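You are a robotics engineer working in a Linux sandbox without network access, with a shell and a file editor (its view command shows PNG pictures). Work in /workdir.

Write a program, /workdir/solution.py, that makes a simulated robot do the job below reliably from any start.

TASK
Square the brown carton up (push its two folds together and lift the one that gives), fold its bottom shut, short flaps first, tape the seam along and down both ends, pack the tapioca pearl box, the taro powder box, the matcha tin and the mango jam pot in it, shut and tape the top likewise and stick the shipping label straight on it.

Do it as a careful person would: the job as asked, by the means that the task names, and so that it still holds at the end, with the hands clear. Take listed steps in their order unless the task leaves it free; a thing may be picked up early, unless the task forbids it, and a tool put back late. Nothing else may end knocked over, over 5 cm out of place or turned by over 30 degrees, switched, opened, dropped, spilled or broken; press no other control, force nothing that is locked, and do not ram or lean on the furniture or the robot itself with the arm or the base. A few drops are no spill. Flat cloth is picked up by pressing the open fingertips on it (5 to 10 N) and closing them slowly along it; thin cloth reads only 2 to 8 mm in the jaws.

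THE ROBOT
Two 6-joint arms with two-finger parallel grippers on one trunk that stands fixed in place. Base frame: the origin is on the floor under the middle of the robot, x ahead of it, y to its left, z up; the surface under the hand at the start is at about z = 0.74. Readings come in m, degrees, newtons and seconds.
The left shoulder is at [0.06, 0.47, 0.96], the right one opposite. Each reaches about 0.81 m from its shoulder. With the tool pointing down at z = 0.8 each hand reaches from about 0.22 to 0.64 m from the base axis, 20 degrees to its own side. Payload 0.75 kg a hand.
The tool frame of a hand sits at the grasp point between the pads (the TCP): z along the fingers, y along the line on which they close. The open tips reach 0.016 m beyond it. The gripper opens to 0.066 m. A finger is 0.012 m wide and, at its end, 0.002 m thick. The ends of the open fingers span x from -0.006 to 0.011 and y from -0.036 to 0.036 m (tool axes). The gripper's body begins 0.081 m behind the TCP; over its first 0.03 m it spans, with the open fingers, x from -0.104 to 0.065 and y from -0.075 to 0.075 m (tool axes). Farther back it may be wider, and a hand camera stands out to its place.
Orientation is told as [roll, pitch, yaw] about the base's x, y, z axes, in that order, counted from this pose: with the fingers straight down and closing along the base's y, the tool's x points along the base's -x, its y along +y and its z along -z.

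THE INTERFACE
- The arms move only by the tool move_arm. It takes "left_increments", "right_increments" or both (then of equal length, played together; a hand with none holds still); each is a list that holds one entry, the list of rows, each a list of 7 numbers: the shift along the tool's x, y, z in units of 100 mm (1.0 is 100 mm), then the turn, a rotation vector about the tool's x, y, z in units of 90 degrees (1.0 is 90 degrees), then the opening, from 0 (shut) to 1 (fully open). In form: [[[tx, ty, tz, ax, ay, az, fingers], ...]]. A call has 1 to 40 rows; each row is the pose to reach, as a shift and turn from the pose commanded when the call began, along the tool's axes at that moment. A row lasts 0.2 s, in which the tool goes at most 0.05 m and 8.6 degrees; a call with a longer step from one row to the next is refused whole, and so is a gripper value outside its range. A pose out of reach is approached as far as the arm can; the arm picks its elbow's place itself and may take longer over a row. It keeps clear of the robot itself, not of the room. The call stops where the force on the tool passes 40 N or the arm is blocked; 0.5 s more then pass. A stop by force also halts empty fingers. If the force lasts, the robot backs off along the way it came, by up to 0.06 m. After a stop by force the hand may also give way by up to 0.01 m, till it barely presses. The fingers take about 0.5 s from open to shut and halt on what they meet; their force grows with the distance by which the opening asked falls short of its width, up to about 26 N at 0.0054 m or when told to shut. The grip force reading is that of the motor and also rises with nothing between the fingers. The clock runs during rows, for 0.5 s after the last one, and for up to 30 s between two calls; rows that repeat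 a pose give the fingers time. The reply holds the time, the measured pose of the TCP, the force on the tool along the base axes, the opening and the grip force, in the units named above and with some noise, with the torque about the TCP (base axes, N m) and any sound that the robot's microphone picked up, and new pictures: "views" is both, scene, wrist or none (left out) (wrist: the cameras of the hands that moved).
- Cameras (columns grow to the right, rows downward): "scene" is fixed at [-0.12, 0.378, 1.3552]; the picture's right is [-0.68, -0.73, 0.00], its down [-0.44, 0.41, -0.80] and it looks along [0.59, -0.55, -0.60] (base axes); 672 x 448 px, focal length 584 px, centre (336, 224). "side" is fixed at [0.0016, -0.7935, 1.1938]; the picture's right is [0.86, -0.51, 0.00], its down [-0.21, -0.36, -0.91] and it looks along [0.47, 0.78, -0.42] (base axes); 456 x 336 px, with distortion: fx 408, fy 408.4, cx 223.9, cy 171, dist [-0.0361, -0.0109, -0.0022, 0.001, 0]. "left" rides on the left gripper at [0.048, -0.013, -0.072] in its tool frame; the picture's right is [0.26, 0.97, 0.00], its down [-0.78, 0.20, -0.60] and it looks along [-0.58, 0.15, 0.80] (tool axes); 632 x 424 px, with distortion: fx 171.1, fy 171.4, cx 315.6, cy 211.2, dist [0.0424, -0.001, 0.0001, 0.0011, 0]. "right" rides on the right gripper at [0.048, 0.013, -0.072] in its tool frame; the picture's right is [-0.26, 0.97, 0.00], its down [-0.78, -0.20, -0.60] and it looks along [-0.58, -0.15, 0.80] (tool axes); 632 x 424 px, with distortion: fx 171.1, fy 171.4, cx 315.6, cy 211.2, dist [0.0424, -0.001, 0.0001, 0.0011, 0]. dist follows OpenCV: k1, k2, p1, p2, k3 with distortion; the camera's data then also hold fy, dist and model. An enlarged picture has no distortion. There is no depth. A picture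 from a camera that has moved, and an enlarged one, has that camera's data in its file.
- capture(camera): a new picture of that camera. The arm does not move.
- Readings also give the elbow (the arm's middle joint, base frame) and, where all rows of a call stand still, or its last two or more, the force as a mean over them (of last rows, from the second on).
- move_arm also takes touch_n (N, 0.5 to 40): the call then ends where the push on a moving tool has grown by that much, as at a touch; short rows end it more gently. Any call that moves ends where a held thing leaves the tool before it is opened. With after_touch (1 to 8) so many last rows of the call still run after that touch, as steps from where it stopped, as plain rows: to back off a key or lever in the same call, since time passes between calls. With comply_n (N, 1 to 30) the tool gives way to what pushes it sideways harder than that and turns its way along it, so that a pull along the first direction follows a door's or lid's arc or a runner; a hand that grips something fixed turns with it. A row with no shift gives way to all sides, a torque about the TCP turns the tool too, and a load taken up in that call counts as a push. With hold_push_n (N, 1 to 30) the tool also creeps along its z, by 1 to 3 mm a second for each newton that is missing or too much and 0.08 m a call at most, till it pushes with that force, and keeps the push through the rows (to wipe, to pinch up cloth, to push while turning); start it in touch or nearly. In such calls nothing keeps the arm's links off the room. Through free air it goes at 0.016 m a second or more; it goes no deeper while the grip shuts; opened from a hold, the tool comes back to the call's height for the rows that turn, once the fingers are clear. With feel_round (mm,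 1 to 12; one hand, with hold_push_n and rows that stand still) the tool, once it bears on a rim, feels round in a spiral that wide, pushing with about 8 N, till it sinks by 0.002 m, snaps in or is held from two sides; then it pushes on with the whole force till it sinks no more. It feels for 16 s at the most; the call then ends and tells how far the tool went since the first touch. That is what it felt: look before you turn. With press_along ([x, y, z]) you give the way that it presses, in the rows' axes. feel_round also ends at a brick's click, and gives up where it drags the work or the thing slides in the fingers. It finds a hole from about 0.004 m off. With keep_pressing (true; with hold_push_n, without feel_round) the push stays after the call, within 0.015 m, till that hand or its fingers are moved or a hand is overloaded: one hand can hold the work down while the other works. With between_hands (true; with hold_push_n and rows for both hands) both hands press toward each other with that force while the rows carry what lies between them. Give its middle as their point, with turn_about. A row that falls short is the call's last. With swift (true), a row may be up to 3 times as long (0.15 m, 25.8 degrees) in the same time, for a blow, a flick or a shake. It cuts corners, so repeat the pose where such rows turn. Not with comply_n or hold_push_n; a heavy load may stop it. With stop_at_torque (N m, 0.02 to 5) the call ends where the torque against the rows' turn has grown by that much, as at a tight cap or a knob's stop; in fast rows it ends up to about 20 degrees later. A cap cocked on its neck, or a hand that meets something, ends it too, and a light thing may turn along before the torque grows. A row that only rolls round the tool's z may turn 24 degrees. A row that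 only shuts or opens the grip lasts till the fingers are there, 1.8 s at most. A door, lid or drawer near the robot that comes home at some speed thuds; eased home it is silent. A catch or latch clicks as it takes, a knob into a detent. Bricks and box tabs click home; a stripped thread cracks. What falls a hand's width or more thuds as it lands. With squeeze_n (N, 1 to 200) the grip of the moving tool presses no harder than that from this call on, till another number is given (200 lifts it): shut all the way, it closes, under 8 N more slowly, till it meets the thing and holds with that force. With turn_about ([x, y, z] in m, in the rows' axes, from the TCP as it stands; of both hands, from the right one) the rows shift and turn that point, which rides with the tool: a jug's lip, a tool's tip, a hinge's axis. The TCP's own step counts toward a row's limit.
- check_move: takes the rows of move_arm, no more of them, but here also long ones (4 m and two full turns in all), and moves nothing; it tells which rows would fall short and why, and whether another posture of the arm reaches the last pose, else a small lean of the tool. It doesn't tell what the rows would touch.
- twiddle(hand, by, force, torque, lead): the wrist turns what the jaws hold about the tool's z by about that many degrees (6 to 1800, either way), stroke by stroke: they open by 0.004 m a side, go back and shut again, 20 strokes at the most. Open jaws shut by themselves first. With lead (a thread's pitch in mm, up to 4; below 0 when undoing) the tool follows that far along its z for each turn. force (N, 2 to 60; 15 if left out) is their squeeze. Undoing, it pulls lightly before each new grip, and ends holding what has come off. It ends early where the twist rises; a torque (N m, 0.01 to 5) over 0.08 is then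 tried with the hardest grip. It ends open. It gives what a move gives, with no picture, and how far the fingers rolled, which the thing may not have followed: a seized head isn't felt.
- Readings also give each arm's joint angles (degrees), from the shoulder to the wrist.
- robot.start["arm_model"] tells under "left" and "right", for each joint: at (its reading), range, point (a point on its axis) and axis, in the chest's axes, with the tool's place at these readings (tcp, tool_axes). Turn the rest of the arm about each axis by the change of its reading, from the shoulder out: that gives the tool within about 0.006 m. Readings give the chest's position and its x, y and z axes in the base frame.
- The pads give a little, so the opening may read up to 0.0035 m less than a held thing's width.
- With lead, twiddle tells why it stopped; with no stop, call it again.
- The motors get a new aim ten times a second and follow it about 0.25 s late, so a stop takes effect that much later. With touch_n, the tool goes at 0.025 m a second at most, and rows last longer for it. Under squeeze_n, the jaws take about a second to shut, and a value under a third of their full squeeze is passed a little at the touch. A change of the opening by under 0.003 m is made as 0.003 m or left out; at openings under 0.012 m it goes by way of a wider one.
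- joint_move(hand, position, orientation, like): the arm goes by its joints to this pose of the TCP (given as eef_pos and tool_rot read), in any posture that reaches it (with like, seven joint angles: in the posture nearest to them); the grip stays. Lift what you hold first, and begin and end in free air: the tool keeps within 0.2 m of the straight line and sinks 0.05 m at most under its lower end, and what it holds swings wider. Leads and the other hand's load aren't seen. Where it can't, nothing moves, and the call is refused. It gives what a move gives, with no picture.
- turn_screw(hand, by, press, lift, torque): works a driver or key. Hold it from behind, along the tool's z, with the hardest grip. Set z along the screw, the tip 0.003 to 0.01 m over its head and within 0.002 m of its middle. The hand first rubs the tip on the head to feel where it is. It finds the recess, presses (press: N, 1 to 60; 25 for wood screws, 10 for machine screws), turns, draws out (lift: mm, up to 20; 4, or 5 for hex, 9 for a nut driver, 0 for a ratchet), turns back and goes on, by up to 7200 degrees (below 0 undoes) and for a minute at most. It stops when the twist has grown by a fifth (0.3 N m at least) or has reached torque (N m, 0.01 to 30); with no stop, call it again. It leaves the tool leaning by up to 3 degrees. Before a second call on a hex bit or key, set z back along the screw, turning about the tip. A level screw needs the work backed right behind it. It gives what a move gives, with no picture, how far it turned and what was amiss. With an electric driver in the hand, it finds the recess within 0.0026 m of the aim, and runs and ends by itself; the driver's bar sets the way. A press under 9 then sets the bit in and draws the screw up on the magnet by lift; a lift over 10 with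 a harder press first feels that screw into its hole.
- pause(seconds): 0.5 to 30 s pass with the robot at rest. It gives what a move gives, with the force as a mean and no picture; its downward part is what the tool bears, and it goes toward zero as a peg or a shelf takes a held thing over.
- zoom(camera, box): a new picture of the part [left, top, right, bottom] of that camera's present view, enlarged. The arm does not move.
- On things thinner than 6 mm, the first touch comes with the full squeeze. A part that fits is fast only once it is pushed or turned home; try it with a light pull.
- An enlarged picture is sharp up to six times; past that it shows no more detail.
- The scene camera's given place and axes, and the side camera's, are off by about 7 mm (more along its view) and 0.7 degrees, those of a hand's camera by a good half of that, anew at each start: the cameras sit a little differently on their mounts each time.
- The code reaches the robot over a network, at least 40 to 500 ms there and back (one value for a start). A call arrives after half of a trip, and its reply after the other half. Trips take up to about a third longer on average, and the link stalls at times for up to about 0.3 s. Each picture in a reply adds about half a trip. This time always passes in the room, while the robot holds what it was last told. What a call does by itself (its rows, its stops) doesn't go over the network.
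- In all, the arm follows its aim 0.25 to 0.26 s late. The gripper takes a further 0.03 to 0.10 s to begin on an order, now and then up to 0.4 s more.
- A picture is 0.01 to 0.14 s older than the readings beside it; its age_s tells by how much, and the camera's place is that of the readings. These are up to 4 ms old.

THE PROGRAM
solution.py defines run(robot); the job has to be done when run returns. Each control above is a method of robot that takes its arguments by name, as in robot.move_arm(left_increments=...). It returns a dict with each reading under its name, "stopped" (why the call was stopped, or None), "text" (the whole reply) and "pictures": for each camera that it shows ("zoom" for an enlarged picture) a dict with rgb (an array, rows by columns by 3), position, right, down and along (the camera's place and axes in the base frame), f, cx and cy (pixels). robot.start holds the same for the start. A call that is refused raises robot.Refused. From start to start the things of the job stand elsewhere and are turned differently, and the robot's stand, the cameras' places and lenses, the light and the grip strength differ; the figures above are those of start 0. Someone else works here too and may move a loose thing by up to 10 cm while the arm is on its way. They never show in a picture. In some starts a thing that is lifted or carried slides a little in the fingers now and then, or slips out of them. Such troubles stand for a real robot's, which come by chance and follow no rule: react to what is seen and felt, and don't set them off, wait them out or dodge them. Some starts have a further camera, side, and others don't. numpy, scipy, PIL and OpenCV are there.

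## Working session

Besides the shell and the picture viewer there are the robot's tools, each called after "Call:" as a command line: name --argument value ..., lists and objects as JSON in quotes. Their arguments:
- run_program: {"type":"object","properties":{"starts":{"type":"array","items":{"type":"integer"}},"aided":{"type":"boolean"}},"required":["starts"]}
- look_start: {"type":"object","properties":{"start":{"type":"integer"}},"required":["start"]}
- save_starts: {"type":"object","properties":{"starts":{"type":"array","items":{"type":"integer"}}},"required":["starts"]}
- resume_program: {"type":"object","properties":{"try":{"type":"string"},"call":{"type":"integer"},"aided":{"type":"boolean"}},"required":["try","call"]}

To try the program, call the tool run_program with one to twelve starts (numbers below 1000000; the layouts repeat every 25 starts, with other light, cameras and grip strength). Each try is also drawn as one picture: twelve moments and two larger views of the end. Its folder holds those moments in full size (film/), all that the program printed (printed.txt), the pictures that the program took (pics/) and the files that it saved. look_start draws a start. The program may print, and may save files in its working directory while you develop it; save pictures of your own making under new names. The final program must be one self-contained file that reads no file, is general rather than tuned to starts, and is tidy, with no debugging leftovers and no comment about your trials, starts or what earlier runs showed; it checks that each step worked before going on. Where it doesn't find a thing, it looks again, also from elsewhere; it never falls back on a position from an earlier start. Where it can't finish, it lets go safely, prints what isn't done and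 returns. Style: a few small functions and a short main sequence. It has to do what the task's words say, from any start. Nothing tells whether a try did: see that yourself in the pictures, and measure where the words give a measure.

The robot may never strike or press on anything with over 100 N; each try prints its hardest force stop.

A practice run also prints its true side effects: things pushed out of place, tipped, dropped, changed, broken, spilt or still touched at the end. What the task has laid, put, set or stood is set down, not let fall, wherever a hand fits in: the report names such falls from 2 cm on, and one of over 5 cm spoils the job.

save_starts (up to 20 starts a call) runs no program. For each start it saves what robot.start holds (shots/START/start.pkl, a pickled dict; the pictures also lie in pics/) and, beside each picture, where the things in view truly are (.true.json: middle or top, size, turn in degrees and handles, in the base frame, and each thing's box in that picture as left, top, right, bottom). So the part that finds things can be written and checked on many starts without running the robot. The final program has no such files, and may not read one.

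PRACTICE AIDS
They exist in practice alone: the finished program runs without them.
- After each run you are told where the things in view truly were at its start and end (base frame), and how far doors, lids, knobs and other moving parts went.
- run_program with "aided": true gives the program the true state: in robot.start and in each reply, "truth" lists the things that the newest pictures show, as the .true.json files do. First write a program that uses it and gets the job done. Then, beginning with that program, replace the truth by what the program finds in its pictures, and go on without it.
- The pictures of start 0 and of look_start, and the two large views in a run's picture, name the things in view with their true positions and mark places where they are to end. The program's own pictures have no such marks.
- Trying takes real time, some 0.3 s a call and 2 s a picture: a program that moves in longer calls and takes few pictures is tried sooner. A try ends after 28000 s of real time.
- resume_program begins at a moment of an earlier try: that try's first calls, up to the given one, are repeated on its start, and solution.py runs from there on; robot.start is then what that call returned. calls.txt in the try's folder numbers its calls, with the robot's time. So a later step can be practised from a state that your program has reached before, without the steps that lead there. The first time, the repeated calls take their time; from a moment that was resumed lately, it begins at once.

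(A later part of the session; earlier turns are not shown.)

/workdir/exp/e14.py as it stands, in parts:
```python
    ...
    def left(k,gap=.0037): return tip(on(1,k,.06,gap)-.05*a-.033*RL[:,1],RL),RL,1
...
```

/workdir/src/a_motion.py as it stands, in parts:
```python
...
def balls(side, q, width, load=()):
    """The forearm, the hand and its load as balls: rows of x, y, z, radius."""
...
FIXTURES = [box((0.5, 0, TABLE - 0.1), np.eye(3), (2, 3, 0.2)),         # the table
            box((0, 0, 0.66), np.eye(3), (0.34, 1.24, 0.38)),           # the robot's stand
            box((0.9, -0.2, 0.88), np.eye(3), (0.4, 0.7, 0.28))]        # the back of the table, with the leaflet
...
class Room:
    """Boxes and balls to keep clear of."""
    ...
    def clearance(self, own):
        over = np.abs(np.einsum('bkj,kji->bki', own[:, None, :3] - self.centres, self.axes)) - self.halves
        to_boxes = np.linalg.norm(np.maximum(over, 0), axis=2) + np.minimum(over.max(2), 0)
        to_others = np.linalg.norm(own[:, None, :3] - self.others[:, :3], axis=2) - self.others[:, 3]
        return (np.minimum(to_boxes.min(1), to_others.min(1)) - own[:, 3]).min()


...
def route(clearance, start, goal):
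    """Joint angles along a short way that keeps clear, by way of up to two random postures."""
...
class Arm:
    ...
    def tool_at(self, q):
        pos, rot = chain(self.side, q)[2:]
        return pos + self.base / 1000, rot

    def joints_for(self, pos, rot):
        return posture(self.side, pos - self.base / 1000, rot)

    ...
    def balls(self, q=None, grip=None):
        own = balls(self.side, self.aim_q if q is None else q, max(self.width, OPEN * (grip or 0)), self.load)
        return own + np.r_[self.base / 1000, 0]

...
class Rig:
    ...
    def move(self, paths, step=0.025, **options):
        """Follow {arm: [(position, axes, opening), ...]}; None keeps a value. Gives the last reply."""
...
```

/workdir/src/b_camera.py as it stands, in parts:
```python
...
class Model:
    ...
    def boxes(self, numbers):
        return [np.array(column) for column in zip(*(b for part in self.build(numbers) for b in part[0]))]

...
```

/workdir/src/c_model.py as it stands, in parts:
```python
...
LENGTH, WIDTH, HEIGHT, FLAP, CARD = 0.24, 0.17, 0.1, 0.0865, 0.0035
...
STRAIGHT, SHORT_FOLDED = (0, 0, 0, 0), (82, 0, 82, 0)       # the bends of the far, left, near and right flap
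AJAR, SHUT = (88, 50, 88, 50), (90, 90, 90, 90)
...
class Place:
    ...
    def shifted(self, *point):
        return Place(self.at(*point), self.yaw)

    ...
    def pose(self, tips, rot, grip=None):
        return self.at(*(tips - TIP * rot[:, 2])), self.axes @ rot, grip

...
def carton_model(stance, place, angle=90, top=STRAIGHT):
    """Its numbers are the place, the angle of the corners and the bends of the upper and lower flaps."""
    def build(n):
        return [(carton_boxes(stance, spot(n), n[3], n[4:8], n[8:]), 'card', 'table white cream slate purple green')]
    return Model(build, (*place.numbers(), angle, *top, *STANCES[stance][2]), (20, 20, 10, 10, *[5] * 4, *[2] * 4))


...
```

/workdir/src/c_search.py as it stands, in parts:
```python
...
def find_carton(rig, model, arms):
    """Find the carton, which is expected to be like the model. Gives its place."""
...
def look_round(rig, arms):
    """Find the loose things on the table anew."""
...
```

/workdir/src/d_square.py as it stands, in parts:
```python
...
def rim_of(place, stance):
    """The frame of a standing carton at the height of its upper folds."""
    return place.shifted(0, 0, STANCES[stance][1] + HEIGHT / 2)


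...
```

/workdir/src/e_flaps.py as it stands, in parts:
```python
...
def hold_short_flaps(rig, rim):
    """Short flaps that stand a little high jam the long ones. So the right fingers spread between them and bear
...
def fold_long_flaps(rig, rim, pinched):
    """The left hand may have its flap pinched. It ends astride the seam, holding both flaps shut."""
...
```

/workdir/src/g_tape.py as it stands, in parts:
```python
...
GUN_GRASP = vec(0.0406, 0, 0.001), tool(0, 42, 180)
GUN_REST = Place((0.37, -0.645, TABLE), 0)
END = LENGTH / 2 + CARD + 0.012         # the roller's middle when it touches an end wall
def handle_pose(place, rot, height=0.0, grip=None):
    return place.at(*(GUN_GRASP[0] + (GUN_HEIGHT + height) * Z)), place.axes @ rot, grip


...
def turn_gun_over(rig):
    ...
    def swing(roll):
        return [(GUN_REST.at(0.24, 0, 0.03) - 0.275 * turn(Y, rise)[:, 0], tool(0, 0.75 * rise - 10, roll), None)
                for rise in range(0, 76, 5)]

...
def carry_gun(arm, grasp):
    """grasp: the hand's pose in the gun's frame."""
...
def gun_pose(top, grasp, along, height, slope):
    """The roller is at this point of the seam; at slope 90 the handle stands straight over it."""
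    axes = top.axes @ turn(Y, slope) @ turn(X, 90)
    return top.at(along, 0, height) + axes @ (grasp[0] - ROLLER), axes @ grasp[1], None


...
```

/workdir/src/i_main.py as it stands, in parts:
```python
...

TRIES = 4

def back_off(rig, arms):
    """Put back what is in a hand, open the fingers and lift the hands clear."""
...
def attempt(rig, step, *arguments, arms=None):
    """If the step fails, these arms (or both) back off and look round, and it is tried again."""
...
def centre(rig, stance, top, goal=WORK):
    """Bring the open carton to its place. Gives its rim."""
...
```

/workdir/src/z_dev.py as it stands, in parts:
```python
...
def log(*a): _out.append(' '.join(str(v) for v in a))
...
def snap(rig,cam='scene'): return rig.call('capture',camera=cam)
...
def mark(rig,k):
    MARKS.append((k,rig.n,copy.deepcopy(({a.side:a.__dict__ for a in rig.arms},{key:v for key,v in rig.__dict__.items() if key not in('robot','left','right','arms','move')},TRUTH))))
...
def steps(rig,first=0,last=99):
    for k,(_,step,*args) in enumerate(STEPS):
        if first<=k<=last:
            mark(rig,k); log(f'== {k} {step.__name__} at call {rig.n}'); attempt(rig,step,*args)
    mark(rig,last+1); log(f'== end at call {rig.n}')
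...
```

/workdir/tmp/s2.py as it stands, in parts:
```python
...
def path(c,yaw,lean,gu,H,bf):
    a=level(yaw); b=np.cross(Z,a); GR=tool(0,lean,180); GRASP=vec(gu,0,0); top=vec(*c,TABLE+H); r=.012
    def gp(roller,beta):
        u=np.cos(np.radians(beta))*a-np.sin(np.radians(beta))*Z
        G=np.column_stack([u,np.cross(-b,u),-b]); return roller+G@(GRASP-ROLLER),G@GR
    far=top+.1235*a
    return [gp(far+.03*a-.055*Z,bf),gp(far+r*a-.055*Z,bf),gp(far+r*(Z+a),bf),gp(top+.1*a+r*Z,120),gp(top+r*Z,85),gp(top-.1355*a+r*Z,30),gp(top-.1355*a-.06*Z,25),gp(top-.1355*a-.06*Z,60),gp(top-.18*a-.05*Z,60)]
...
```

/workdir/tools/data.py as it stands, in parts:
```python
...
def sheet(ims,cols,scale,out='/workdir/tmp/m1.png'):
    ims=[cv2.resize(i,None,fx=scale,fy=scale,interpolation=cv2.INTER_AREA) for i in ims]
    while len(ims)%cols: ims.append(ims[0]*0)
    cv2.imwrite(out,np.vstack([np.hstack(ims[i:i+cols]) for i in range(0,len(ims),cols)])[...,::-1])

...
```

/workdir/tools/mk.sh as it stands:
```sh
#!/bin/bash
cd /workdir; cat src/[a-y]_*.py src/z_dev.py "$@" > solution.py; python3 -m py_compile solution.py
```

Call:
resume_program --try "109_start310" --call 264 --aided true

```text
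start 310: the program ran to its end; ended at 834 s after 51 calls; force stops 0; side effects: parcel back bottom is still touched; parcel front bottom is still touched; picture: runs/110_start310/film.png
truly, at the start (base frame, m): brown carton middle [0.466, -0.115, 0.742], turned -90.0 degrees; tapioca pearl box middle [0.535, 0.059, 0.76], turned 0.0 degrees; brown carton inside top [0.422, -0.115, 0.828], turned -90.0 degrees; taro powder box middle [0.463, 0.322, 0.758], turned -72.0 degrees; matcha tin middle [0.562, 0.185, 0.76], turned -155.0 degrees; mango jam pot middle [0.341, 0.191, 0.76], turned -175.0 degrees; shipping label middle [0.653, 0.184, 0.815], turned -95.0 degrees; brown carton left bottom flap middle [0.377, -0.079, 0.749], turned to 0.0 degrees (shut 90.0, open 0.0); brown carton front bottom flap middle [0.373, -0.115, 0.742], turned to 0.0 degrees (shut 90.0, open 0.0); brown carton left wall middle [0.467, -0.08, 0.749], turned to 2.0 degrees (shut 90.0, open 0.0); brown carton back bottom flap middle [0.372, -0.284, 0.752], turned to 0.0 degrees (shut 90.0, open 0.0); brown carton back wall middle [0.466, -0.285, 0.752], turned to 178.0 degrees (shut 90.0, open 0.0); brown carton left top flap middle [0.556, -0.08, 0.749], turned to 0.0 degrees (shut 90.0, open 0.0); brown carton front top flap middle [0.56, -0.115, 0.742], turned to 0.0 degrees (shut 90.0, open 0.0); brown carton back top flap middle [0.56, -0.285, 0.752], turned to 0.0 degrees (shut 90.0, open 0.0); label feeder middle [0.679, 0.182, 0.777], turned -95.0 degrees
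truly, at the end (base frame, m): brown carton middle [0.387, -0.1, 0.878], turned 145.0 degrees; tapioca pearl box middle [0.535, 0.059, 0.76], turned 0.0 degrees; brown carton inside top [0.337, -0.171, 0.922], turned 145.0 degrees; taro powder box middle [0.463, 0.322, 0.758], turned -72.0 degrees; matcha tin middle [0.562, 0.185, 0.76], turned -155.0 degrees; mango jam pot middle [0.341, 0.191, 0.76], turned -175.0 degrees; shipping label middle [0.653, 0.184, 0.815], turned -95.0 degrees; brown carton right bottom flap middle [0.272, -0.126, 0.923], turned to 89.4 degrees (shut 90.0, open 0.0); brown carton front bottom flap middle [0.362, -0.135, 0.934], turned to 81.8 degrees (shut 90.0, open 0.0); brown carton back bottom flap middle [0.31, -0.207, 0.932], turned to 84.1 degrees (shut 90.0, open 0.0); brown carton back wall middle [0.286, -0.242, 0.876], turned to 90.4 degrees (shut 90.0, open 0.0); red tape gun middle [0.439, -0.634, 0.769], turned 0.0 degrees; brown carton left bottom flap middle [0.401, -0.216, 0.925], turned to 89.4 degrees (shut 90.0, open 0.0); brown carton front top flap middle [0.389, -0.1, 0.784], turned to -0.3 degrees (shut 90.0, open 0.0); brown carton back top flap middle [0.288, -0.24, 0.783], turned to 2.5 degrees (shut 90.0, open 0.0); brown carton left wall middle [0.436, -0.242, 0.878], turned to 89.6 degrees (shut 90.0, open 0.0)
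truly, parts that move: brown carton left bottom flap turns from 90 (shut) to 0 (open) degrees: 0 at the start, -0.6 to 140.7 on the way, 89.4 at the end; brown carton front bottom flap turns from 90 (shut) to 0 (open) degrees: 0 at the start, -6.2 to 90.5 on the way, 81.8 at the end; brown carton left wall turns from 90 (shut) to 0 (open) degrees: 2 at the start, 2 to 135 on the way, 89.6 at the end; brown carton back bottom flap turns from 90 (shut) to 0 (open) degrees: 0 at the start, -4.6 to 90.6 on the way, 84.1 at the end; brown carton back wall turns from 90 (shut) to 0 (open) degrees: 178 at the start, 45 to 178 on the way, 90.4 at the end; brown carton left top flap turns from 90 (shut) to 0 (open) degrees: 0 at the start, 0 to 0 on the way, 0 at the end; brown carton front top flap turns from 90 (shut) to 0 (open) degrees: 0 at the start, -1.5 to 3.1 on the way, -0.3 at the end; brown carton back top flap turns from 90 (shut) to 0 (open) degrees: 0 at the start, -1 to 2.6 on the way, 2.5 at the end
```

```bash
cd /workdir && cat runs/110_start310/out.txt; python3 - <<'E'
import sys,glob; sys.path.insert(0,'tools')
from data import *
fs=sorted(glob.glob('runs/110_start310/pics/*_scene.png'))[1:]
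sheet([cv2.imread(f)[...,::-1][60:448,250:672] for f in fs],5,.6)
E
```

```text
[210] shares {'tape gun': np.float64(0.4617392169805786), 'upturned gun': np.float64(0.6797031011467315), 'tapioca pearl box': np.float64(0.569779476324186)}
[213] upturn 507 -563 72 sh 1.00 e 11 8 1  
   gun 1 [0.354, -0.646, 0.763] 1.0 177 [0.731, 0.805]
[218]  r [ 0.336 -0.643  0.769] err [ 1  2 -1] [ 0.  -0.2  1.1] F [ 4.3 -0.8 -1.9] w 0.0217 q [-30  24 120  -7  47 157]
   gun 9 [0.415, -0.649, 0.919] 0.0 138 [0.732, 0.981]
[221]  r [ 0.396 -0.644  0.943] err [-3  1 -4] [ 0.4  1.  -0. ] F [-0.1 -0.3 -5.8] w 0.0219 q [-34  -2 117  14  51 142]
   gun 16 [0.551, -0.65, 0.998] 0.0 114 [0.761, 1.065]
[224]  r [ 0.537 -0.643  1.029] err [-2  2 -7] [ 0.2  1.3 -0. ] F [-5.3  2.2 -5. ] w 0.0217 q [-28   6 100  33  39 135]
   gun 17 [0.557, -0.656, 1.002] -30.0 76 [0.797, 1.105]
[227]  r [ 0.54  -0.644  1.028] err [ 1  1 -8] [ 1.   0.7 -0.5] F [-1.2  0.6 -3.3] w 0.0218 q [-28   6 100  34  39  45]
   gun 18 [0.546, -0.651, 0.992] -1.0 65 [0.755, 1.059]
[230]  r [ 0.54  -0.645  1.028] err [ 1  0 -7] [-0.2  0.8  0.6] F [-1.   0.2 -3.3] w 0.0218 q [-28   6 100  34  39 -46]
   gun 22 [0.475, -0.651, 0.976] -4.0 70 [0.732, 1.044]
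[233]  r [ 0.473 -0.645  1.014] err [1 0 6] [-0.9 -0.5  0.8] F [ 3.2 -1.   3.7] w 0.0219 q [-31  -1 107  24  47 -42]
   gun 26 [0.408, -0.652, 0.918] -1.0 41 [0.734, 0.98]
[236]  r [ 0.397 -0.647  0.951] err [-2 -2  4] [-0.4 -0.3  0. ] F [-1.2 -0.1  3. ] w 0.0219 q [-34  -2 117  14  51 -39]
   gun 30 [0.364, -0.651, 0.84] -1.0 18 [0.737, 0.887]
[239]  r [ 0.35  -0.647  0.862] err [-2 -2 -2] [-0.2  0.3 -0.1] F [ 0.2 -0.7  0.9] w 0.0219 q [-34   6 123   3  49 -33]
   gun 34 [0.348, -0.651, 0.763] 0.0 6 [0.728, 0.818]
[242]  r [ 0.334 -0.648  0.771] err [-1 -3  1] [-0.1 -0.3  0.1] F [-6.   2.1  9.5] w 0.0219 q [-31  24 120  -7  47 -23]
[246] tape g 362 -647 1 sh 0.77 e 12 5 1  
   gun  [0.345, -0.652, 0.769] 0.0 0 [0.74, 0.798]
```

View /workdir/tmp/m1.png

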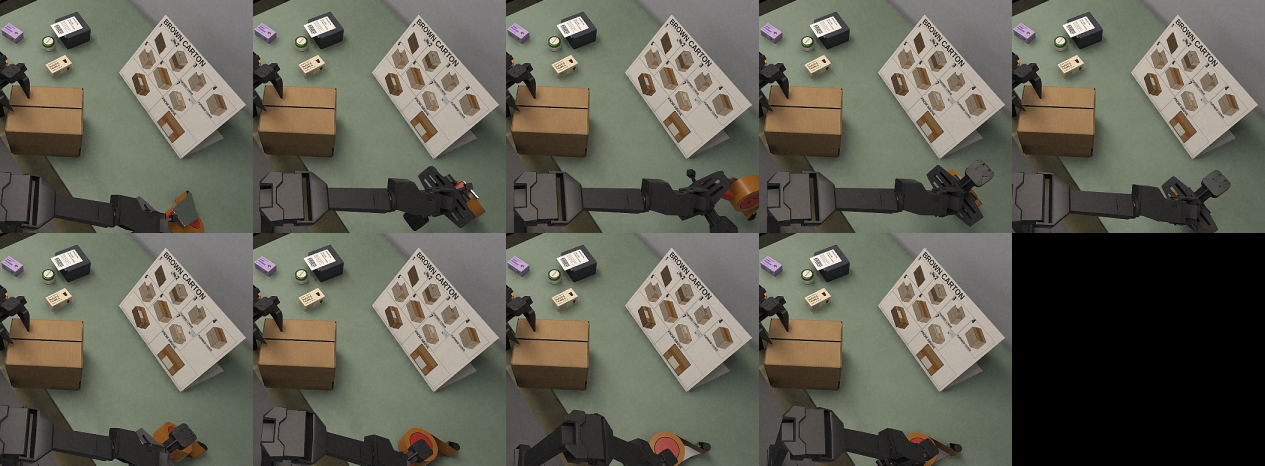

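```bash
cd /workdir && sed -i 's/GUN_REST.at(0.24, 0, 0.03) - 0.275/GUN_REST.at(0.24, 0, 0.036) - 0.275/' src/g_tape.py && cat > exp/drop_gun.py <<'E'
def gunstate(tag=''):
    t=TRUTH['red tape gun']; log('NOTE gun',tag,t['handles'][0],t['yaw'],t['tilt'],t['foot_top_z'])
def drop_on_way(rig,pos,rot,f):
    arm=rig.right; room=Room(FIXTURES+rig.boxes(),rig.left.balls())
    way=route(lambda q: room.clearance(arm.balls(q)),arm.aim_q,arm.joints_for(pos,rot)); k=max(1,int(f*len(way)))
    try: rig.move({arm:[(*arm.tool_at(q),None if i<k else .5) for i,q in enumerate(way[:k+2])]},step=.035)
    except Failed: pass
    at=arm.pose()[0].round(3); back_off(rig,[arm]); snap(rig); snap(rig,'right'); look_round(rig,[arm]); gunstate(f'f={f:.2f} hand {at}')
def main(rig):
    steps(rig,0,5); stance='on its flaps'
    rim=centre(rig,stance,SHORT_FOLDED); hold_short_flaps(rig,rim); rig.bent.add('long'); fold_long_flaps(rig,rim,True)
    place=find_carton(rig,carton_model(stance,rig.places['carton'],top=SHUT),[rig.right]); top=rim_of(place,stance).shifted(0,0,CARD)
    rnd=np.random.default_rng(int(abs(rig.left.offset[0])*1e6))
    for k in range(12):
        mark(rig,100+k); log(f'== {100+k} drop at call {rig.n}')
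        arm,place=rig.right,attempt(rig,grasp_gun,GUN_GRASP[1],arms=[rig.right])
        carry_gun(arm,GUN_GRASP); rig.move({arm:[handle_pose(place,GUN_GRASP[1],0.12)]},step=0.012)
        drop_on_way(rig,*gun_pose(top,GUN_GRASP,END+0.025,0.05,100)[:2],rnd.uniform(.3,.85))
        attempt(rig,slide_gun,GUN_REST,arms=[rig.right])
E
sed -i 's/^TRIES = 4/TRIES = 4/' src/i_main.py; echo "TRIES=2" >> exp/drop_gun.py; tools/mk.sh exp/drop_gun.py
```

```text
(no output)
```

Call:
run_program --starts '[1,5,7,11,16,22]' --aided true

```text
start 1: the program ran to its end; ended at 777 s after 307 calls; force stops 0; side effects: parcel back bottom is still touched; parcel front bottom is still touched; picture: runs/111_start1/film.png
truly, at the start (base frame, m): brown carton middle [0.435, -0.125, 0.742], turned -62.0 degrees; tapioca pearl box middle [0.321, 0.245, 0.76], turned -9.0 degrees; brown carton inside top [0.395, -0.146, 0.828], turned -62.0 degrees; taro powder box middle [0.352, 0.101, 0.758], turned 67.0 degrees; matcha tin middle [0.465, 0.144, 0.76], turned 144.0 degrees; mango jam pot middle [0.601, 0.278, 0.76], turned 63.0 degrees; shipping label middle [0.59, 0.153, 0.815], turned -123.0 degrees; label feeder middle [0.611, 0.139, 0.777], turned -123.0 degrees; brown carton left bottom flap middle [0.339, -0.136, 0.749], turned to 0.0 degrees (shut 90.0, open 0.0); brown carton front bottom flap middle [0.352, -0.169, 0.742], turned to 0.0 degrees (shut 90.0, open 0.0); brown carton left wall middle [0.418, -0.094, 0.749], turned to 2.0 degrees (shut 90.0, open 0.0); brown carton left top flap middle [0.498, -0.051, 0.749], turned to 0.0 degrees (shut 90.0, open 0.0); brown carton front top flap middle [0.518, -0.08, 0.742], turned to 0.0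 degrees (shut 90.0, open 0.0); brown carton back bottom flap middle [0.432, -0.319, 0.752], turned to 0.0 degrees (shut 90.0, open 0.0); brown carton back wall middle [0.515, -0.274, 0.752], turned to 178.0 degrees (shut 90.0, open 0.0); brown carton right bottom flap middle [0.452, -0.348, 0.745], turned to -0.0 degrees (shut 90.0, open 0.0)
truly, at the end (base frame, m): brown carton middle [0.395, -0.091, 0.876], turned 145.0 degrees; tapioca pearl box middle [0.321, 0.245, 0.76], turned -9.0 degrees; brown carton inside top [0.345, -0.162, 0.921], turned 145.0 degrees; taro powder box middle [0.352, 0.101, 0.758], turned 67.0 degrees; matcha tin middle [0.465, 0.144, 0.76], turned 144.0 degrees; mango jam pot middle [0.601, 0.278, 0.76], turned 63.0 degrees; shipping label middle [0.59, 0.153, 0.815], turned -123.0 degrees; brown carton right bottom flap middle [0.28, -0.116, 0.922], turned to 91.4 degrees (shut 90.0, open 0.0); brown carton right wall middle [0.245, -0.091, 0.876], turned to 89.1 degrees (shut 90.0, open 0.0); brown carton front bottom flap middle [0.37, -0.126, 0.927], turned to 90.3 degrees (shut 90.0, open 0.0); brown carton back bottom flap middle [0.318, -0.196, 0.927], turned to 90.4 degrees (shut 90.0, open 0.0); brown carton back wall middle [0.293, -0.231, 0.876], turned to 90.9 degrees (shut 90.0, open 0.0); brown carton right top flap middle [0.245, -0.091, 0.786], turned to 0.8 degrees (shut 90.0, open 0.0); brown carton left bottom flap middle [0.409, -0.206, 0.922], turned to 91.4 degrees (shut 90.0, open 0.0); brown carton front top flap middle [0.395, -0.092, 0.783], turned to 0.9 degrees (shut 90.0, open 0.0); brown carton back top flap middle [0.293, -0.231, 0.783], turned to 0.5 degrees (shut 90.0, open 0.0)
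truly, parts that move: brown carton left bottom flap turns from 90 (shut) to 0 (open) degrees: 0 at the start, 0 to 140 on the way, 91.4 at the end; brown carton front bottom flap turns from 90 (shut) to 0 (open) degrees: 0 at the start, -7.6 to 90.4 on the way, 90.3 at the end; brown carton left wall turns from 90 (shut) to 0 (open) degrees: 2 at the start, 2 to 135 on the way, 89.1 at the end; brown carton left top flap turns from 90 (shut) to 0 (open) degrees: 0 at the start, 0 to 0 on the way, 0 at the end; brown carton front top flap turns from 90 (shut) to 0 (open) degrees: 0 at the start, -1.6 to 1.2 on the way, 0.9 at the end; brown carton back bottom flap turns from 90 (shut) to 0 (open) degrees: 0 at the start, -4 to 90.4 on the way, 90.4 at the end; brown carton back wall turns from 90 (shut) to 0 (open) degrees: 178 at the start, 45 to 178 on the way, 90.9 at the end; brown carton right bottom flap turns from 90 (shut) to 0 (open) degrees: -0 at the start, -0.1 to 138.5 on the way, 91.4 at the end
Trying again: the tape gun is not to be seen.

start 5: the program ran to its end; ended at 748 s after 304 calls; force stops 0; side effects: parcel back bottom is still touched; parcel front bottom is still touched; picture: runs/111_start5/film.png
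truly, at the start (base frame, m): brown carton middle [0.414, -0.086, 0.742], turned -77.0 degrees; tapioca pearl box middle [0.298, 0.167, 0.76], turned -92.0 degrees; brown carton inside top [0.371, -0.096, 0.828], turned -77.0 degrees; taro powder box middle [0.33, 0.341, 0.758], turned 78.0 degrees; matcha tin middle [0.393, 0.105, 0.76], turned 157.0 degrees; mango jam pot middle [0.487, 0.375, 0.76], turned 149.0 degrees; shipping label middle [0.547, 0.207, 0.815], turned -83.0 degrees; brown carton left bottom flap middle [0.318, -0.072, 0.749], turned to 0.0 degrees (shut 90.0, open 0.0); brown carton front bottom flap middle [0.323, -0.107, 0.742], turned to 0.0 degrees (shut 90.0, open 0.0); brown carton left wall middle [0.406, -0.052, 0.749], turned to 2.0 degrees (shut 90.0, open 0.0); label feeder middle [0.573, 0.21, 0.777], turned -83.0 degrees; brown carton back bottom flap middle [0.361, -0.273, 0.752], turned to 0.0 degrees (shut 90.0, open 0.0); brown carton left top flap middle [0.494, -0.031, 0.749], turned to 0.0 degrees (shut 90.0, open 0.0); brown carton front top flap middle [0.505, -0.065, 0.742], turned to 0.0 degrees (shut 90.0, open 0.0); brown carton back wall middle [0.452, -0.251, 0.752], turned to 178.0 degrees (shut 90.0, open 0.0); brown carton right bottom flap middle [0.372, -0.306, 0.745], turned to -0.0 degrees (shut 90.0, open 0.0)
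truly, at the end (base frame, m): brown carton middle [0.4, -0.089, 0.876], turned 144.0 degrees; tapioca pearl box middle [0.298, 0.167, 0.76], turned -92.0 degrees; brown carton inside top [0.349, -0.159, 0.921], turned 144.0 degrees; taro powder box middle [0.33, 0.341, 0.758], turned 78.0 degrees; matcha tin middle [0.393, 0.105, 0.76], turned 157.0 degrees; mango jam pot middle [0.487, 0.375, 0.76], turned 149.0 degrees; shipping label middle [0.547, 0.207, 0.815], turned -83.0 degrees; brown carton right bottom flap middle [0.287, -0.114, 0.923], turned to 90.6 degrees (shut 90.0, open 0.0); brown carton right wall middle [0.251, -0.089, 0.876], turned to 90.6 degrees (shut 90.0, open 0.0); brown carton front bottom flap middle [0.375, -0.124, 0.927], turned to 90.3 degrees (shut 90.0, open 0.0); brown carton back bottom flap middle [0.325, -0.196, 0.927], turned to 90.3 degrees (shut 90.0, open 0.0); brown carton back wall middle [0.3, -0.231, 0.876], turned to 89.4 degrees (shut 90.0, open 0.0); brown carton right top flap middle [0.252, -0.089, 0.786], turned to 0.8 degrees (shut 90.0, open 0.0); brown carton left bottom flap middle [0.414, -0.206, 0.923], turned to 90.6 degrees (shut 90.0, open 0.0); brown carton front top flap middle [0.4, -0.09, 0.783], turned to 1.2 degrees (shut 90.0, open 0.0); brown carton back top flap middle [0.3, -0.231, 0.783], turned to -0.7 degrees (shut 90.0, open 0.0)
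truly, parts that move: brown carton left bottom flap turns from 90 (shut) to 0 (open) degrees: 0 at the start, 0 to 138.4 on the way, 90.6 at the end; brown carton front bottom flap turns from 90 (shut) to 0 (open) degrees: 0 at the start, -7.5 to 90.3 on the way, 90.3 at the end; brown carton left wall turns from 90 (shut) to 0 (open) degrees: 2 at the start, 2 to 135 on the way, 90.6 at the end; brown carton back bottom flap turns from 90 (shut) to 0 (open) degrees: 0 at the start, -4.1 to 90.3 on the way, 90.3 at the end; brown carton left top flap turns from 90 (shut) to 0 (open) degrees: 0 at the start, 0 to 0 on the way, 0 at the end; brown carton front top flap turns from 90 (shut) to 0 (open) degrees: 0 at the start, -2.1 to 1.6 on the way, 1.2 at the end; brown carton back wall turns from 90 (shut) to 0 (open) degrees: 178 at the start, 45 to 178 on the way, 89.4 at the end; brown carton right bottom flap turns from 90 (shut) to 0 (open) degrees: -0 at the start, -0 to 139 on the way, 90.6 at the end
Trying again: the tape gun is not to be seen.

start 7: the program ran to its end; ended at 905 s after 358 calls; force stops 0; side effects: parcel back bottom is still touched; parcel front bottom is still touched; picture: runs/111_start7/film.png
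truly, at the start (base frame, m): brown carton middle [0.391, -0.183, 0.742], turned -71.0 degrees; tapioca pearl box middle [0.312, 0.067, 0.76], turned 28.0 degrees; brown carton inside top [0.349, -0.198, 0.828], turned -71.0 degrees; taro powder box middle [0.413, 0.025, 0.758], turned -99.0 degrees; matcha tin middle [0.345, 0.171, 0.76], turned -125.0 degrees; mango jam pot middle [0.454, 0.136, 0.76], turned 55.0 degrees; shipping label middle [0.603, 0.041, 0.815], turned -109.0 degrees; brown carton left wall middle [0.379, -0.15, 0.749], turned to 2.0 degrees (shut 90.0, open 0.0); brown carton left bottom flap middle [0.294, -0.18, 0.749], turned to 0.0 degrees (shut 90.0, open 0.0); brown carton front bottom flap middle [0.302, -0.214, 0.742], turned to 0.0 degrees (shut 90.0, open 0.0); brown carton left top flap middle [0.464, -0.12, 0.749], turned to 0.0 degrees (shut 90.0, open 0.0); brown carton front top flap middle [0.479, -0.152, 0.742], turned to 0.0 degrees (shut 90.0, open 0.0); brown carton back wall middle [0.447, -0.343, 0.752], turned to 178.0 degrees (shut 90.0, open 0.0); brown carton back bottom flap middle [0.359, -0.374, 0.752], turned to 0.0 degrees (shut 90.0, open 0.0); brown carton back top flap middle [0.536, -0.312, 0.752], turned to 0.0 degrees (shut 90.0, open 0.0); brown carton right wall middle [0.459, -0.377, 0.745], turned to 2.0 degrees (shut 90.0, open 0.0)
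truly, at the end (base frame, m): brown carton middle [0.387, -0.094, 0.876], turned 143.0 degrees; tapioca pearl box middle [0.312, 0.067, 0.76], turned 28.0 degrees; brown carton inside top [0.335, -0.163, 0.921], turned 143.0 degrees; taro powder box middle [0.292, 0.261, 0.758], turned 91.0 degrees; matcha tin middle [0.345, 0.171, 0.76], turned -125.0 degrees; mango jam pot middle [0.454, 0.136, 0.76], turned 55.0 degrees; shipping label middle [0.603, 0.041, 0.815], turned -109.0 degrees; brown carton right bottom flap middle [0.272, -0.116, 0.922], turned to 92.0 degrees (shut 90.0, open 0.0); brown carton right wall middle [0.237, -0.091, 0.876], turned to 90.2 degrees (shut 90.0, open 0.0); brown carton front bottom flap middle [0.361, -0.128, 0.927], turned to 90.4 degrees (shut 90.0, open 0.0); brown carton back bottom flap middle [0.309, -0.199, 0.927], turned to 90.4 degrees (shut 90.0, open 0.0); brown carton back wall middle [0.284, -0.234, 0.876], turned to 89.8 degrees (shut 90.0, open 0.0); brown carton left bottom flap middle [0.398, -0.211, 0.922], turned to 92.0 degrees (shut 90.0, open 0.0); brown carton right top flap middle [0.238, -0.091, 0.786], turned to 0.7 degrees (shut 90.0, open 0.0); brown carton front top flap middle [0.386, -0.094, 0.783], turned to 1.0 degrees (shut 90.0, open 0.0); brown carton back top flap middle [0.283, -0.234, 0.783], turned to -0.4 degrees (shut 90.0, open 0.0)
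truly, parts that move: brown carton left wall turns from 90 (shut) to 0 (open) degrees: 2 at the start, 2 to 135 on the way, 90.2 at the end; brown carton left bottom flap turns from 90 (shut) to 0 (open) degrees: 0 at the start, -0.4 to 139.4 on the way, 92 at the end; brown carton front bottom flap turns from 90 (shut) to 0 (open) degrees: 0 at the start, -7.4 to 90.4 on the way, 90.4 at the end; brown carton left top flap turns from 90 (shut) to 0 (open) degrees: 0 at the start, 0 to 0 on the way, 0 at the end; brown carton front top flap turns from 90 (shut) to 0 (open) degrees: 0 at the start, -2.2 to 1.5 on the way, 1 at the end; brown carton back wall turns from 90 (shut) to 0 (open) degrees: 178 at the start, 45 to 178 on the way, 89.8 at the end; brown carton back bottom flap turns from 90 (shut) to 0 (open) degrees: 0 at the start, -4.1 to 90.4 on the way, 90.4 at the end; brown carton back top flap turns from 90 (shut) to 0 (open) degrees: 0 at the start, -2.3 to 1.2 on the way, -0.4 at the end
Trying again: the tape gun is not to be seen.

start 11: the program ran to its end; ended at 1076 s after 374 calls; force stops 0; side effects: parcel back bottom is still touched; parcel front bottom is still touched; picture: runs/111_start11/film.png
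truly, at the start (base frame, m): brown carton middle [0.351, -0.109, 0.742], turned -81.0 degrees; tapioca pearl box middle [0.471, 0.086, 0.76], turned 93.0 degrees; brown carton inside top [0.307, -0.117, 0.828], turned -81.0 degrees; taro powder box middle [0.355, 0.346, 0.758], turned -26.0 degrees; matcha tin middle [0.327, 0.196, 0.76], turned 133.0 degrees; mango jam pot middle [0.374, 0.091, 0.76], turned -83.0 degrees; shipping label middle [0.577, 0.166, 0.815], turned -80.0 degrees; brown carton left wall middle [0.345, -0.075, 0.749], turned to 2.0 degrees (shut 90.0, open 0.0); brown carton left bottom flap middle [0.257, -0.089, 0.749], turned to 0.0 degrees (shut 90.0, open 0.0); brown carton front bottom flap middle [0.259, -0.125, 0.742], turned to 0.0 degrees (shut 90.0, open 0.0); brown carton left top flap middle [0.434, -0.06, 0.749], turned to 0.0 degrees (shut 90.0, open 0.0); brown carton front top flap middle [0.444, -0.094, 0.742], turned to 0.0 degrees (shut 90.0, open 0.0); brown carton back wall middle [0.379, -0.277, 0.752], turned to 178.0 degrees (shut 90.0, open 0.0); brown carton back bottom flap middle [0.286, -0.292, 0.752], turned to 0.0 degrees (shut 90.0, open 0.0); brown carton back top flap middle [0.471, -0.261, 0.752], turned to 0.0 degrees (shut 90.0, open 0.0); label feeder middle [0.603, 0.17, 0.777], turned -80.0 degrees
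truly, at the end (base frame, m): brown carton middle [0.393, -0.09, 0.876], turned 145.0 degrees; tapioca pearl box middle [0.471, 0.086, 0.76], turned 93.0 degrees; brown carton inside top [0.344, -0.161, 0.921], turned 145.0 degrees; taro powder box middle [0.355, 0.346, 0.758], turned -26.0 degrees; matcha tin middle [0.327, 0.196, 0.76], turned 133.0 degrees; mango jam pot middle [0.374, 0.091, 0.76], turned -83.0 degrees; shipping label middle [0.577, 0.166, 0.815], turned -80.0 degrees; brown carton right bottom flap middle [0.279, -0.116, 0.919], turned to 94.9 degrees (shut 90.0, open 0.0); brown carton right wall middle [0.243, -0.092, 0.876], turned to 89.8 degrees (shut 90.0, open 0.0); brown carton front bottom flap middle [0.368, -0.125, 0.927], turned to 90.6 degrees (shut 90.0, open 0.0); brown carton back bottom flap middle [0.318, -0.197, 0.927], turned to 90.6 degrees (shut 90.0, open 0.0); brown carton back wall middle [0.294, -0.233, 0.876], turned to 90.2 degrees (shut 90.0, open 0.0); brown carton right top flap middle [0.244, -0.092, 0.786], turned to 0.5 degrees (shut 90.0, open 0.0); brown carton left bottom flap middle [0.408, -0.206, 0.92], turned to 94.9 degrees (shut 90.0, open 0.0); brown carton front top flap middle [0.393, -0.09, 0.783], turned to 0.7 degrees (shut 90.0, open 0.0); brown carton back top flap middle [0.294, -0.232, 0.783], turned to 0.6 degrees (shut 90.0, open 0.0)
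truly, parts that move: brown carton left wall turns from 90 (shut) to 0 (open) degrees: 2 at the start, 2 to 135 on the way, 89.8 at the end; brown carton left bottom flap turns from 90 (shut) to 0 (open) degrees: 0 at the start, -0.8 to 139.7 on the way, 94.9 at the end; brown carton front bottom flap turns from 90 (shut) to 0 (open) degrees: 0 at the start, -7.5 to 90.6 on the way, 90.6 at the end; brown carton left top flap turns from 90 (shut) to 0 (open) degrees: 0 at the start, 0 to 0 on the way, 0 at the end; brown carton front top flap turns from 90 (shut) to 0 (open) degrees: 0 at the start, -3.1 to 2.1 on the way, 0.7 at the end; brown carton back wall turns from 90 (shut) to 0 (open) degrees: 178 at the start, 45 to 178 on the way, 90.2 at the end; brown carton back bottom flap turns from 90 (shut) to 0 (open) degrees: 0 at the start, -4.3 to 90.6 on the way, 90.6 at the end; brown carton back top flap turns from 90 (shut) to 0 (open) degrees: 0 at the start, -1.6 to 2.7 on the way, 0.6 at the end
Trying again: the tape gun is not to be seen.

start 16: the program ran to its end; ended at 899 s after 336 calls; force stops 0; side effects: parcel back bottom is still touched; parcel front bottom is still touched; picture: runs/111_start16/film.png
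truly, at the start (base frame, m): brown carton middle [0.44, -0.105, 0.742], turned -90.0 degrees; tapioca pearl box middle [0.352, 0.228, 0.76], turned 178.0 degrees; brown carton inside top [0.395, -0.105, 0.828], turned -90.0 degrees; taro powder box middle [0.408, 0.086, 0.758], turned -107.0 degrees; matcha tin middle [0.305, 0.124, 0.76], turned 27.0 degrees; mango jam pot middle [0.485, 0.246, 0.76], turned -111.0 degrees; shipping label middle [0.605, 0.14, 0.815], turned -90.0 degrees; brown carton left bottom flap middle [0.35, -0.07, 0.749], turned to 0.0 degrees (shut 90.0, open 0.0); brown carton front bottom flap middle [0.346, -0.105, 0.742], turned to 0.0 degrees (shut 90.0, open 0.0); brown carton left wall middle [0.44, -0.07, 0.749], turned to 2.0 degrees (shut 90.0, open 0.0); brown carton back bottom flap middle [0.346, -0.275, 0.752], turned to 0.0 degrees (shut 90.0, open 0.0); brown carton back wall middle [0.44, -0.275, 0.752], turned to 178.0 degrees (shut 90.0, open 0.0); brown carton left top flap middle [0.53, -0.07, 0.749], turned to 0.0 degrees (shut 90.0, open 0.0); brown carton front top flap middle [0.534, -0.105, 0.742], turned to 0.0 degrees (shut 90.0, open 0.0); brown carton back top flap middle [0.534, -0.275, 0.752], turned to 0.0 degrees (shut 90.0, open 0.0)
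truly, at the end (base frame, m): brown carton middle [0.398, -0.09, 0.876], turned 144.0 degrees; tapioca pearl box middle [0.352, 0.228, 0.76], turned 178.0 degrees; brown carton inside top [0.347, -0.16, 0.921], turned 144.0 degrees; taro powder box middle [0.408, 0.086, 0.758], turned -107.0 degrees; matcha tin middle [0.305, 0.124, 0.76], turned 27.0 degrees; mango jam pot middle [0.485, 0.246, 0.76], turned -111.0 degrees; shipping label middle [0.605, 0.14, 0.815], turned -90.0 degrees; brown carton right bottom flap middle [0.284, -0.114, 0.921], turned to 92.5 degrees (shut 90.0, open 0.0); brown carton right wall middle [0.249, -0.088, 0.876], turned to 90.3 degrees (shut 90.0, open 0.0); brown carton front bottom flap middle [0.372, -0.125, 0.927], turned to 90.4 degrees (shut 90.0, open 0.0); brown carton back bottom flap middle [0.321, -0.196, 0.927], turned to 90.4 degrees (shut 90.0, open 0.0); brown carton back wall middle [0.296, -0.231, 0.876], turned to 89.7 degrees (shut 90.0, open 0.0); brown carton left bottom flap middle [0.41, -0.207, 0.921], turned to 92.6 degrees (shut 90.0, open 0.0); brown carton right top flap middle [0.249, -0.088, 0.786], turned to 0.7 degrees (shut 90.0, open 0.0); brown carton front top flap middle [0.397, -0.092, 0.783], turned to 2.4 degrees (shut 90.0, open 0.0); brown carton back top flap middle [0.295, -0.232, 0.783], turned to -1.4 degrees (shut 90.0, open 0.0)
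truly, parts that move: brown carton left bottom flap turns from 90 (shut) to 0 (open) degrees: 0 at the start, 0 to 139.5 on the way, 92.6 at the end; brown carton front bottom flap turns from 90 (shut) to 0 (open) degrees: 0 at the start, -8.5 to 90.4 on the way, 90.4 at the end; brown carton left wall turns from 90 (shut) to 0 (open) degrees: 2 at the start, 2 to 135 on the way, 90.3 at the end; brown carton back bottom flap turns from 90 (shut) to 0 (open) degrees: 0 at the start, -3.9 to 90.4 on the way, 90.4 at the end; brown carton back wall turns from 90 (shut) to 0 (open) degrees: 178 at the start, 45 to 178 on the way, 89.7 at the end; brown carton left top flap turns from 90 (shut) to 0 (open) degrees: 0 at the start, 0 to 0 on the way, 0 at the end; brown carton front top flap turns from 90 (shut) to 0 (open) degrees: 0 at the start, -1.9 to 3.3 on the way, 2.4 at the end; brown carton back top flap turns from 90 (shut) to 0 (open) degrees: 0 at the start, -2.9 to 2 on the way, -1.4 at the end
Trying again: the tape gun is not to be seen.

start 22: the program ran to its end; ended at 880 s after 338 calls; force stops 0; side effects: parcel back bottom is still touched; parcel front bottom is still touched; picture: runs/111_start22/film.png
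truly, at the start (base frame, m): brown carton middle [0.396, -0.146, 0.742], turned -96.0 degrees; tapioca pearl box middle [0.356, 0.036, 0.76], turned 12.0 degrees; brown carton inside top [0.352, -0.142, 0.828], turned -96.0 degrees; taro powder box middle [0.436, 0.19, 0.758], turned -64.0 degrees; matcha tin middle [0.462, 0.051, 0.76], turned 48.0 degrees; mango jam pot middle [0.586, 0.244, 0.76], turned 141.0 degrees; shipping label middle [0.596, 0.035, 0.815], turned -107.0 degrees; brown carton left bottom flap middle [0.311, -0.102, 0.749], turned to 0.0 degrees (shut 90.0, open 0.0); brown carton front bottom flap middle [0.303, -0.136, 0.742], turned to 0.0 degrees (shut 90.0, open 0.0); brown carton left wall middle [0.4, -0.112, 0.749], turned to 2.0 degrees (shut 90.0, open 0.0); label feeder middle [0.621, 0.028, 0.777], turned -107.0 degrees; brown carton left top flap middle [0.49, -0.121, 0.749], turned to 0.0 degrees (shut 90.0, open 0.0); brown carton back bottom flap middle [0.285, -0.305, 0.752], turned to 0.0 degrees (shut 90.0, open 0.0); brown carton front top flap middle [0.49, -0.156, 0.742], turned to 0.0 degrees (shut 90.0, open 0.0); brown carton back wall middle [0.378, -0.315, 0.752], turned to 178.0 degrees (shut 90.0, open 0.0); brown carton right wall middle [0.375, -0.35, 0.745], turned to 2.0 degrees (shut 90.0, open 0.0)
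truly, at the end (base frame, m): brown carton middle [0.397, -0.093, 0.876], turned 144.0 degrees; tapioca pearl box middle [0.3, 0.097, 0.76], turned -120.0 degrees; brown carton inside top [0.345, -0.163, 0.921], turned 144.0 degrees; taro powder box middle [0.436, 0.19, 0.758], turned -64.0 degrees; matcha tin middle [0.462, 0.051, 0.76], turned 48.0 degrees; mango jam pot middle [0.586, 0.244, 0.76], turned 141.0 degrees; shipping label middle [0.596, 0.035, 0.815], turned -107.0 degrees; brown carton right bottom flap middle [0.282, -0.117, 0.921], turned to 92.9 degrees (shut 90.0, open 0.0); brown carton right wall middle [0.247, -0.092, 0.876], turned to 89.9 degrees (shut 90.0, open 0.0); brown carton front bottom flap middle [0.371, -0.128, 0.927], turned to 90.4 degrees (shut 90.0, open 0.0); brown carton back bottom flap middle [0.319, -0.199, 0.927], turned to 90.4 degrees (shut 90.0, open 0.0); brown carton back wall middle [0.294, -0.234, 0.876], turned to 90.1 degrees (shut 90.0, open 0.0); brown carton right top flap middle [0.247, -0.092, 0.786], turned to 0.9 degrees (shut 90.0, open 0.0); brown carton left bottom flap middle [0.409, -0.21, 0.921], turned to 92.9 degrees (shut 90.0, open 0.0); brown carton front top flap middle [0.396, -0.094, 0.783], turned to 1.5 degrees (shut 90.0, open 0.0); brown carton back top flap middle [0.294, -0.234, 0.783], turned to -0.7 degrees (shut 90.0, open 0.0)
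truly, parts that move: brown carton left bottom flap turns from 90 (shut) to 0 (open) degrees: 0 at the start, -0.7 to 141.8 on the way, 92.9 at the end; brown carton front bottom flap turns from 90 (shut) to 0 (open) degrees: 0 at the start, -7.7 to 90.5 on the way, 90.4 at the end; brown carton left wall turns from 90 (shut) to 0 (open) degrees: 2 at the start, 2 to 135 on the way, 89.9 at the end; brown carton left top flap turns from 90 (shut) to 0 (open) degrees: 0 at the start, 0 to 0 on the way, 0 at the end; brown carton back bottom flap turns from 90 (shut) to 0 (open) degrees: 0 at the start, -4.5 to 90.5 on the way, 90.4 at the end; brown carton front top flap turns from 90 (shut) to 0 (open) degrees: 0 at the start, -3.2 to 1.8 on the way, 1.5 at the end; brown carton back wall turns from 90 (shut) to 0 (open) degrees: 178 at the start, 45 to 178 on the way, 90.1 at the end; brown carton right wall turns from 90 (shut) to 0 (open) degrees: 2 at the start, 2 to 135 on the way, 89.9 at the end
Trying again: the tape gun is not to be seen.
```

```bash
cd /workdir; for s in 1 5 7 11 16 22; do echo "# $s"; sed -n '/== 100/,$p' runs/111_start$s/out.txt | grep -v '^==' | grep 'NOTE\|RETRY\|shares\|upturn\|STOP' | sed 's/np.float64//g' | cut -c1-150; done; python3 - <<'E'
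import sys,glob; sys.path.insert(0,'tools')
from data import *
ims=[]
for s in (1,5,7,11,16,22):
    fs=sorted(glob.glob(f'runs/111_start{s}/pics/*_scene.png'),key=lambda f:int(os.path.basename(f).split('_')[0]))
    ims.append(cv2.imread(fs[-1])[...,::-1][100:448,250:672])
sheet(ims,3,1)
E
```

```text
# 1
[256] shares {'tape gun': 0, 'upturned gun': 0, 'tapioca pearl box': (0.44393373618365056)}
NOTE gun f=0.68 hand [ 0.554 -0.399  1.077] [0.561, -0.399, 1.087] 126.0 87 [0.831, 1.162]
[272] RETRY Failed('the tape gun is not to be seen')
[288] shares {'tape gun': 0, 'upturned gun': 0}
[304] RETRY Failed('the tape gun is not to be seen')
# 5
[253] shares {'tape gun': 0, 'upturned gun': 0}
NOTE gun f=0.38 hand [ 0.531 -0.563  1.035] [0.38, -0.643, 0.901] 0.0 14 [0.811, 0.944]
[269] RETRY Failed('the tape gun is not to be seen')
[285] shares {'tape gun': 0, 'upturned gun': 0, 'tapioca pearl box': (0.4258580176745287)}
[301] RETRY Failed('the tape gun is not to be seen')
# 7
[268] shares {'tape gun': 0, 'upturned gun': (0.43170661359417734)}
NOTE gun f=0.49 hand [ 0.544 -0.469  1.038] [0.543, -0.496, 1.016] 46.0 60 [0.777, 1.092]
[271] upturn 329 -657 85 sh 0.87 e 9 3 1  
[307] shares {'tape gun': 0, 'upturned gun': 0}
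NOTE gun f=0.44 hand [ 0.536 -0.495  1.027] [0.348, -0.648, 0.892] 1.0 4 [0.846, 0.925]
[323] RETRY Failed('the tape gun is not to be seen')
[339] shares {'tape gun': 0, 'upturned gun': 0}
[355] RETRY Failed('the tape gun is not to be seen')
# 11
[253] shares {'tape gun': (0.8642583261226321), 'upturned gun': (0.6123524942413473)}
NOTE gun f=0.68 hand [ 0.555 -0.393  1.087] [0.627, -0.529, 0.769] 104.0 0 [0.74, 0.798]
[288] shares {'tape gun': (0.8171445619171258), 'upturned gun': (0.6508193006290803)}
NOTE gun f=0.33 hand [ 0.529 -0.535  0.982] [0.365, -0.641, 0.891] 0.0 2 [0.854, 0.922]
[323] shares {'tape gun': 0, 'upturned gun': 0}
NOTE gun f=0.53 hand [ 0.557 -0.444  1.045] [0.591, -0.426, 0.959] 58.0 94 [0.698, 1.033]
[339] RETRY Failed('the tape gun is not to be seen')
[355] shares {'tape gun': 0, 'upturned gun': 0}
[371] RETRY Failed('the tape gun is not to be seen')
# 16
[250] shares {'tape gun': (0.8681311418770933), 'upturned gun': (0.5981454816246976)}
NOTE gun f=0.50 hand [ 0.549 -0.458  1.048] [0.368, -0.65, 0.901] 1.0 11 [0.824, 0.941]
[285] shares {'tape gun': 0, 'upturned gun': 0}
NOTE gun f=0.35 hand [ 0.528 -0.535  0.984] [0.37, -0.646, 0.897] 0.0 10 [0.825, 0.936]
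[301] RETRY Failed('the tape gun is not to be seen')
[317] shares {'tape gun': 0, 'upturned gun': 0, 'tapioca pearl box': (0.4261854973209325)}
[333] RETRY Failed('the tape gun is not to be seen')
# 22
[287] shares {'tape gun': 0, 'upturned gun': 0}
NOTE gun f=0.83 hand [ 0.54  -0.342  1.125] [0.597, -0.558, 0.761] 114.0 176 [0.727, 0.808]
[303] RETRY Failed('the tape gun is not to be seen')
[319] shares {'tape gun': 0, 'upturned gun': 0}
[335] RETRY Failed('the tape gun is not to be seen')
```

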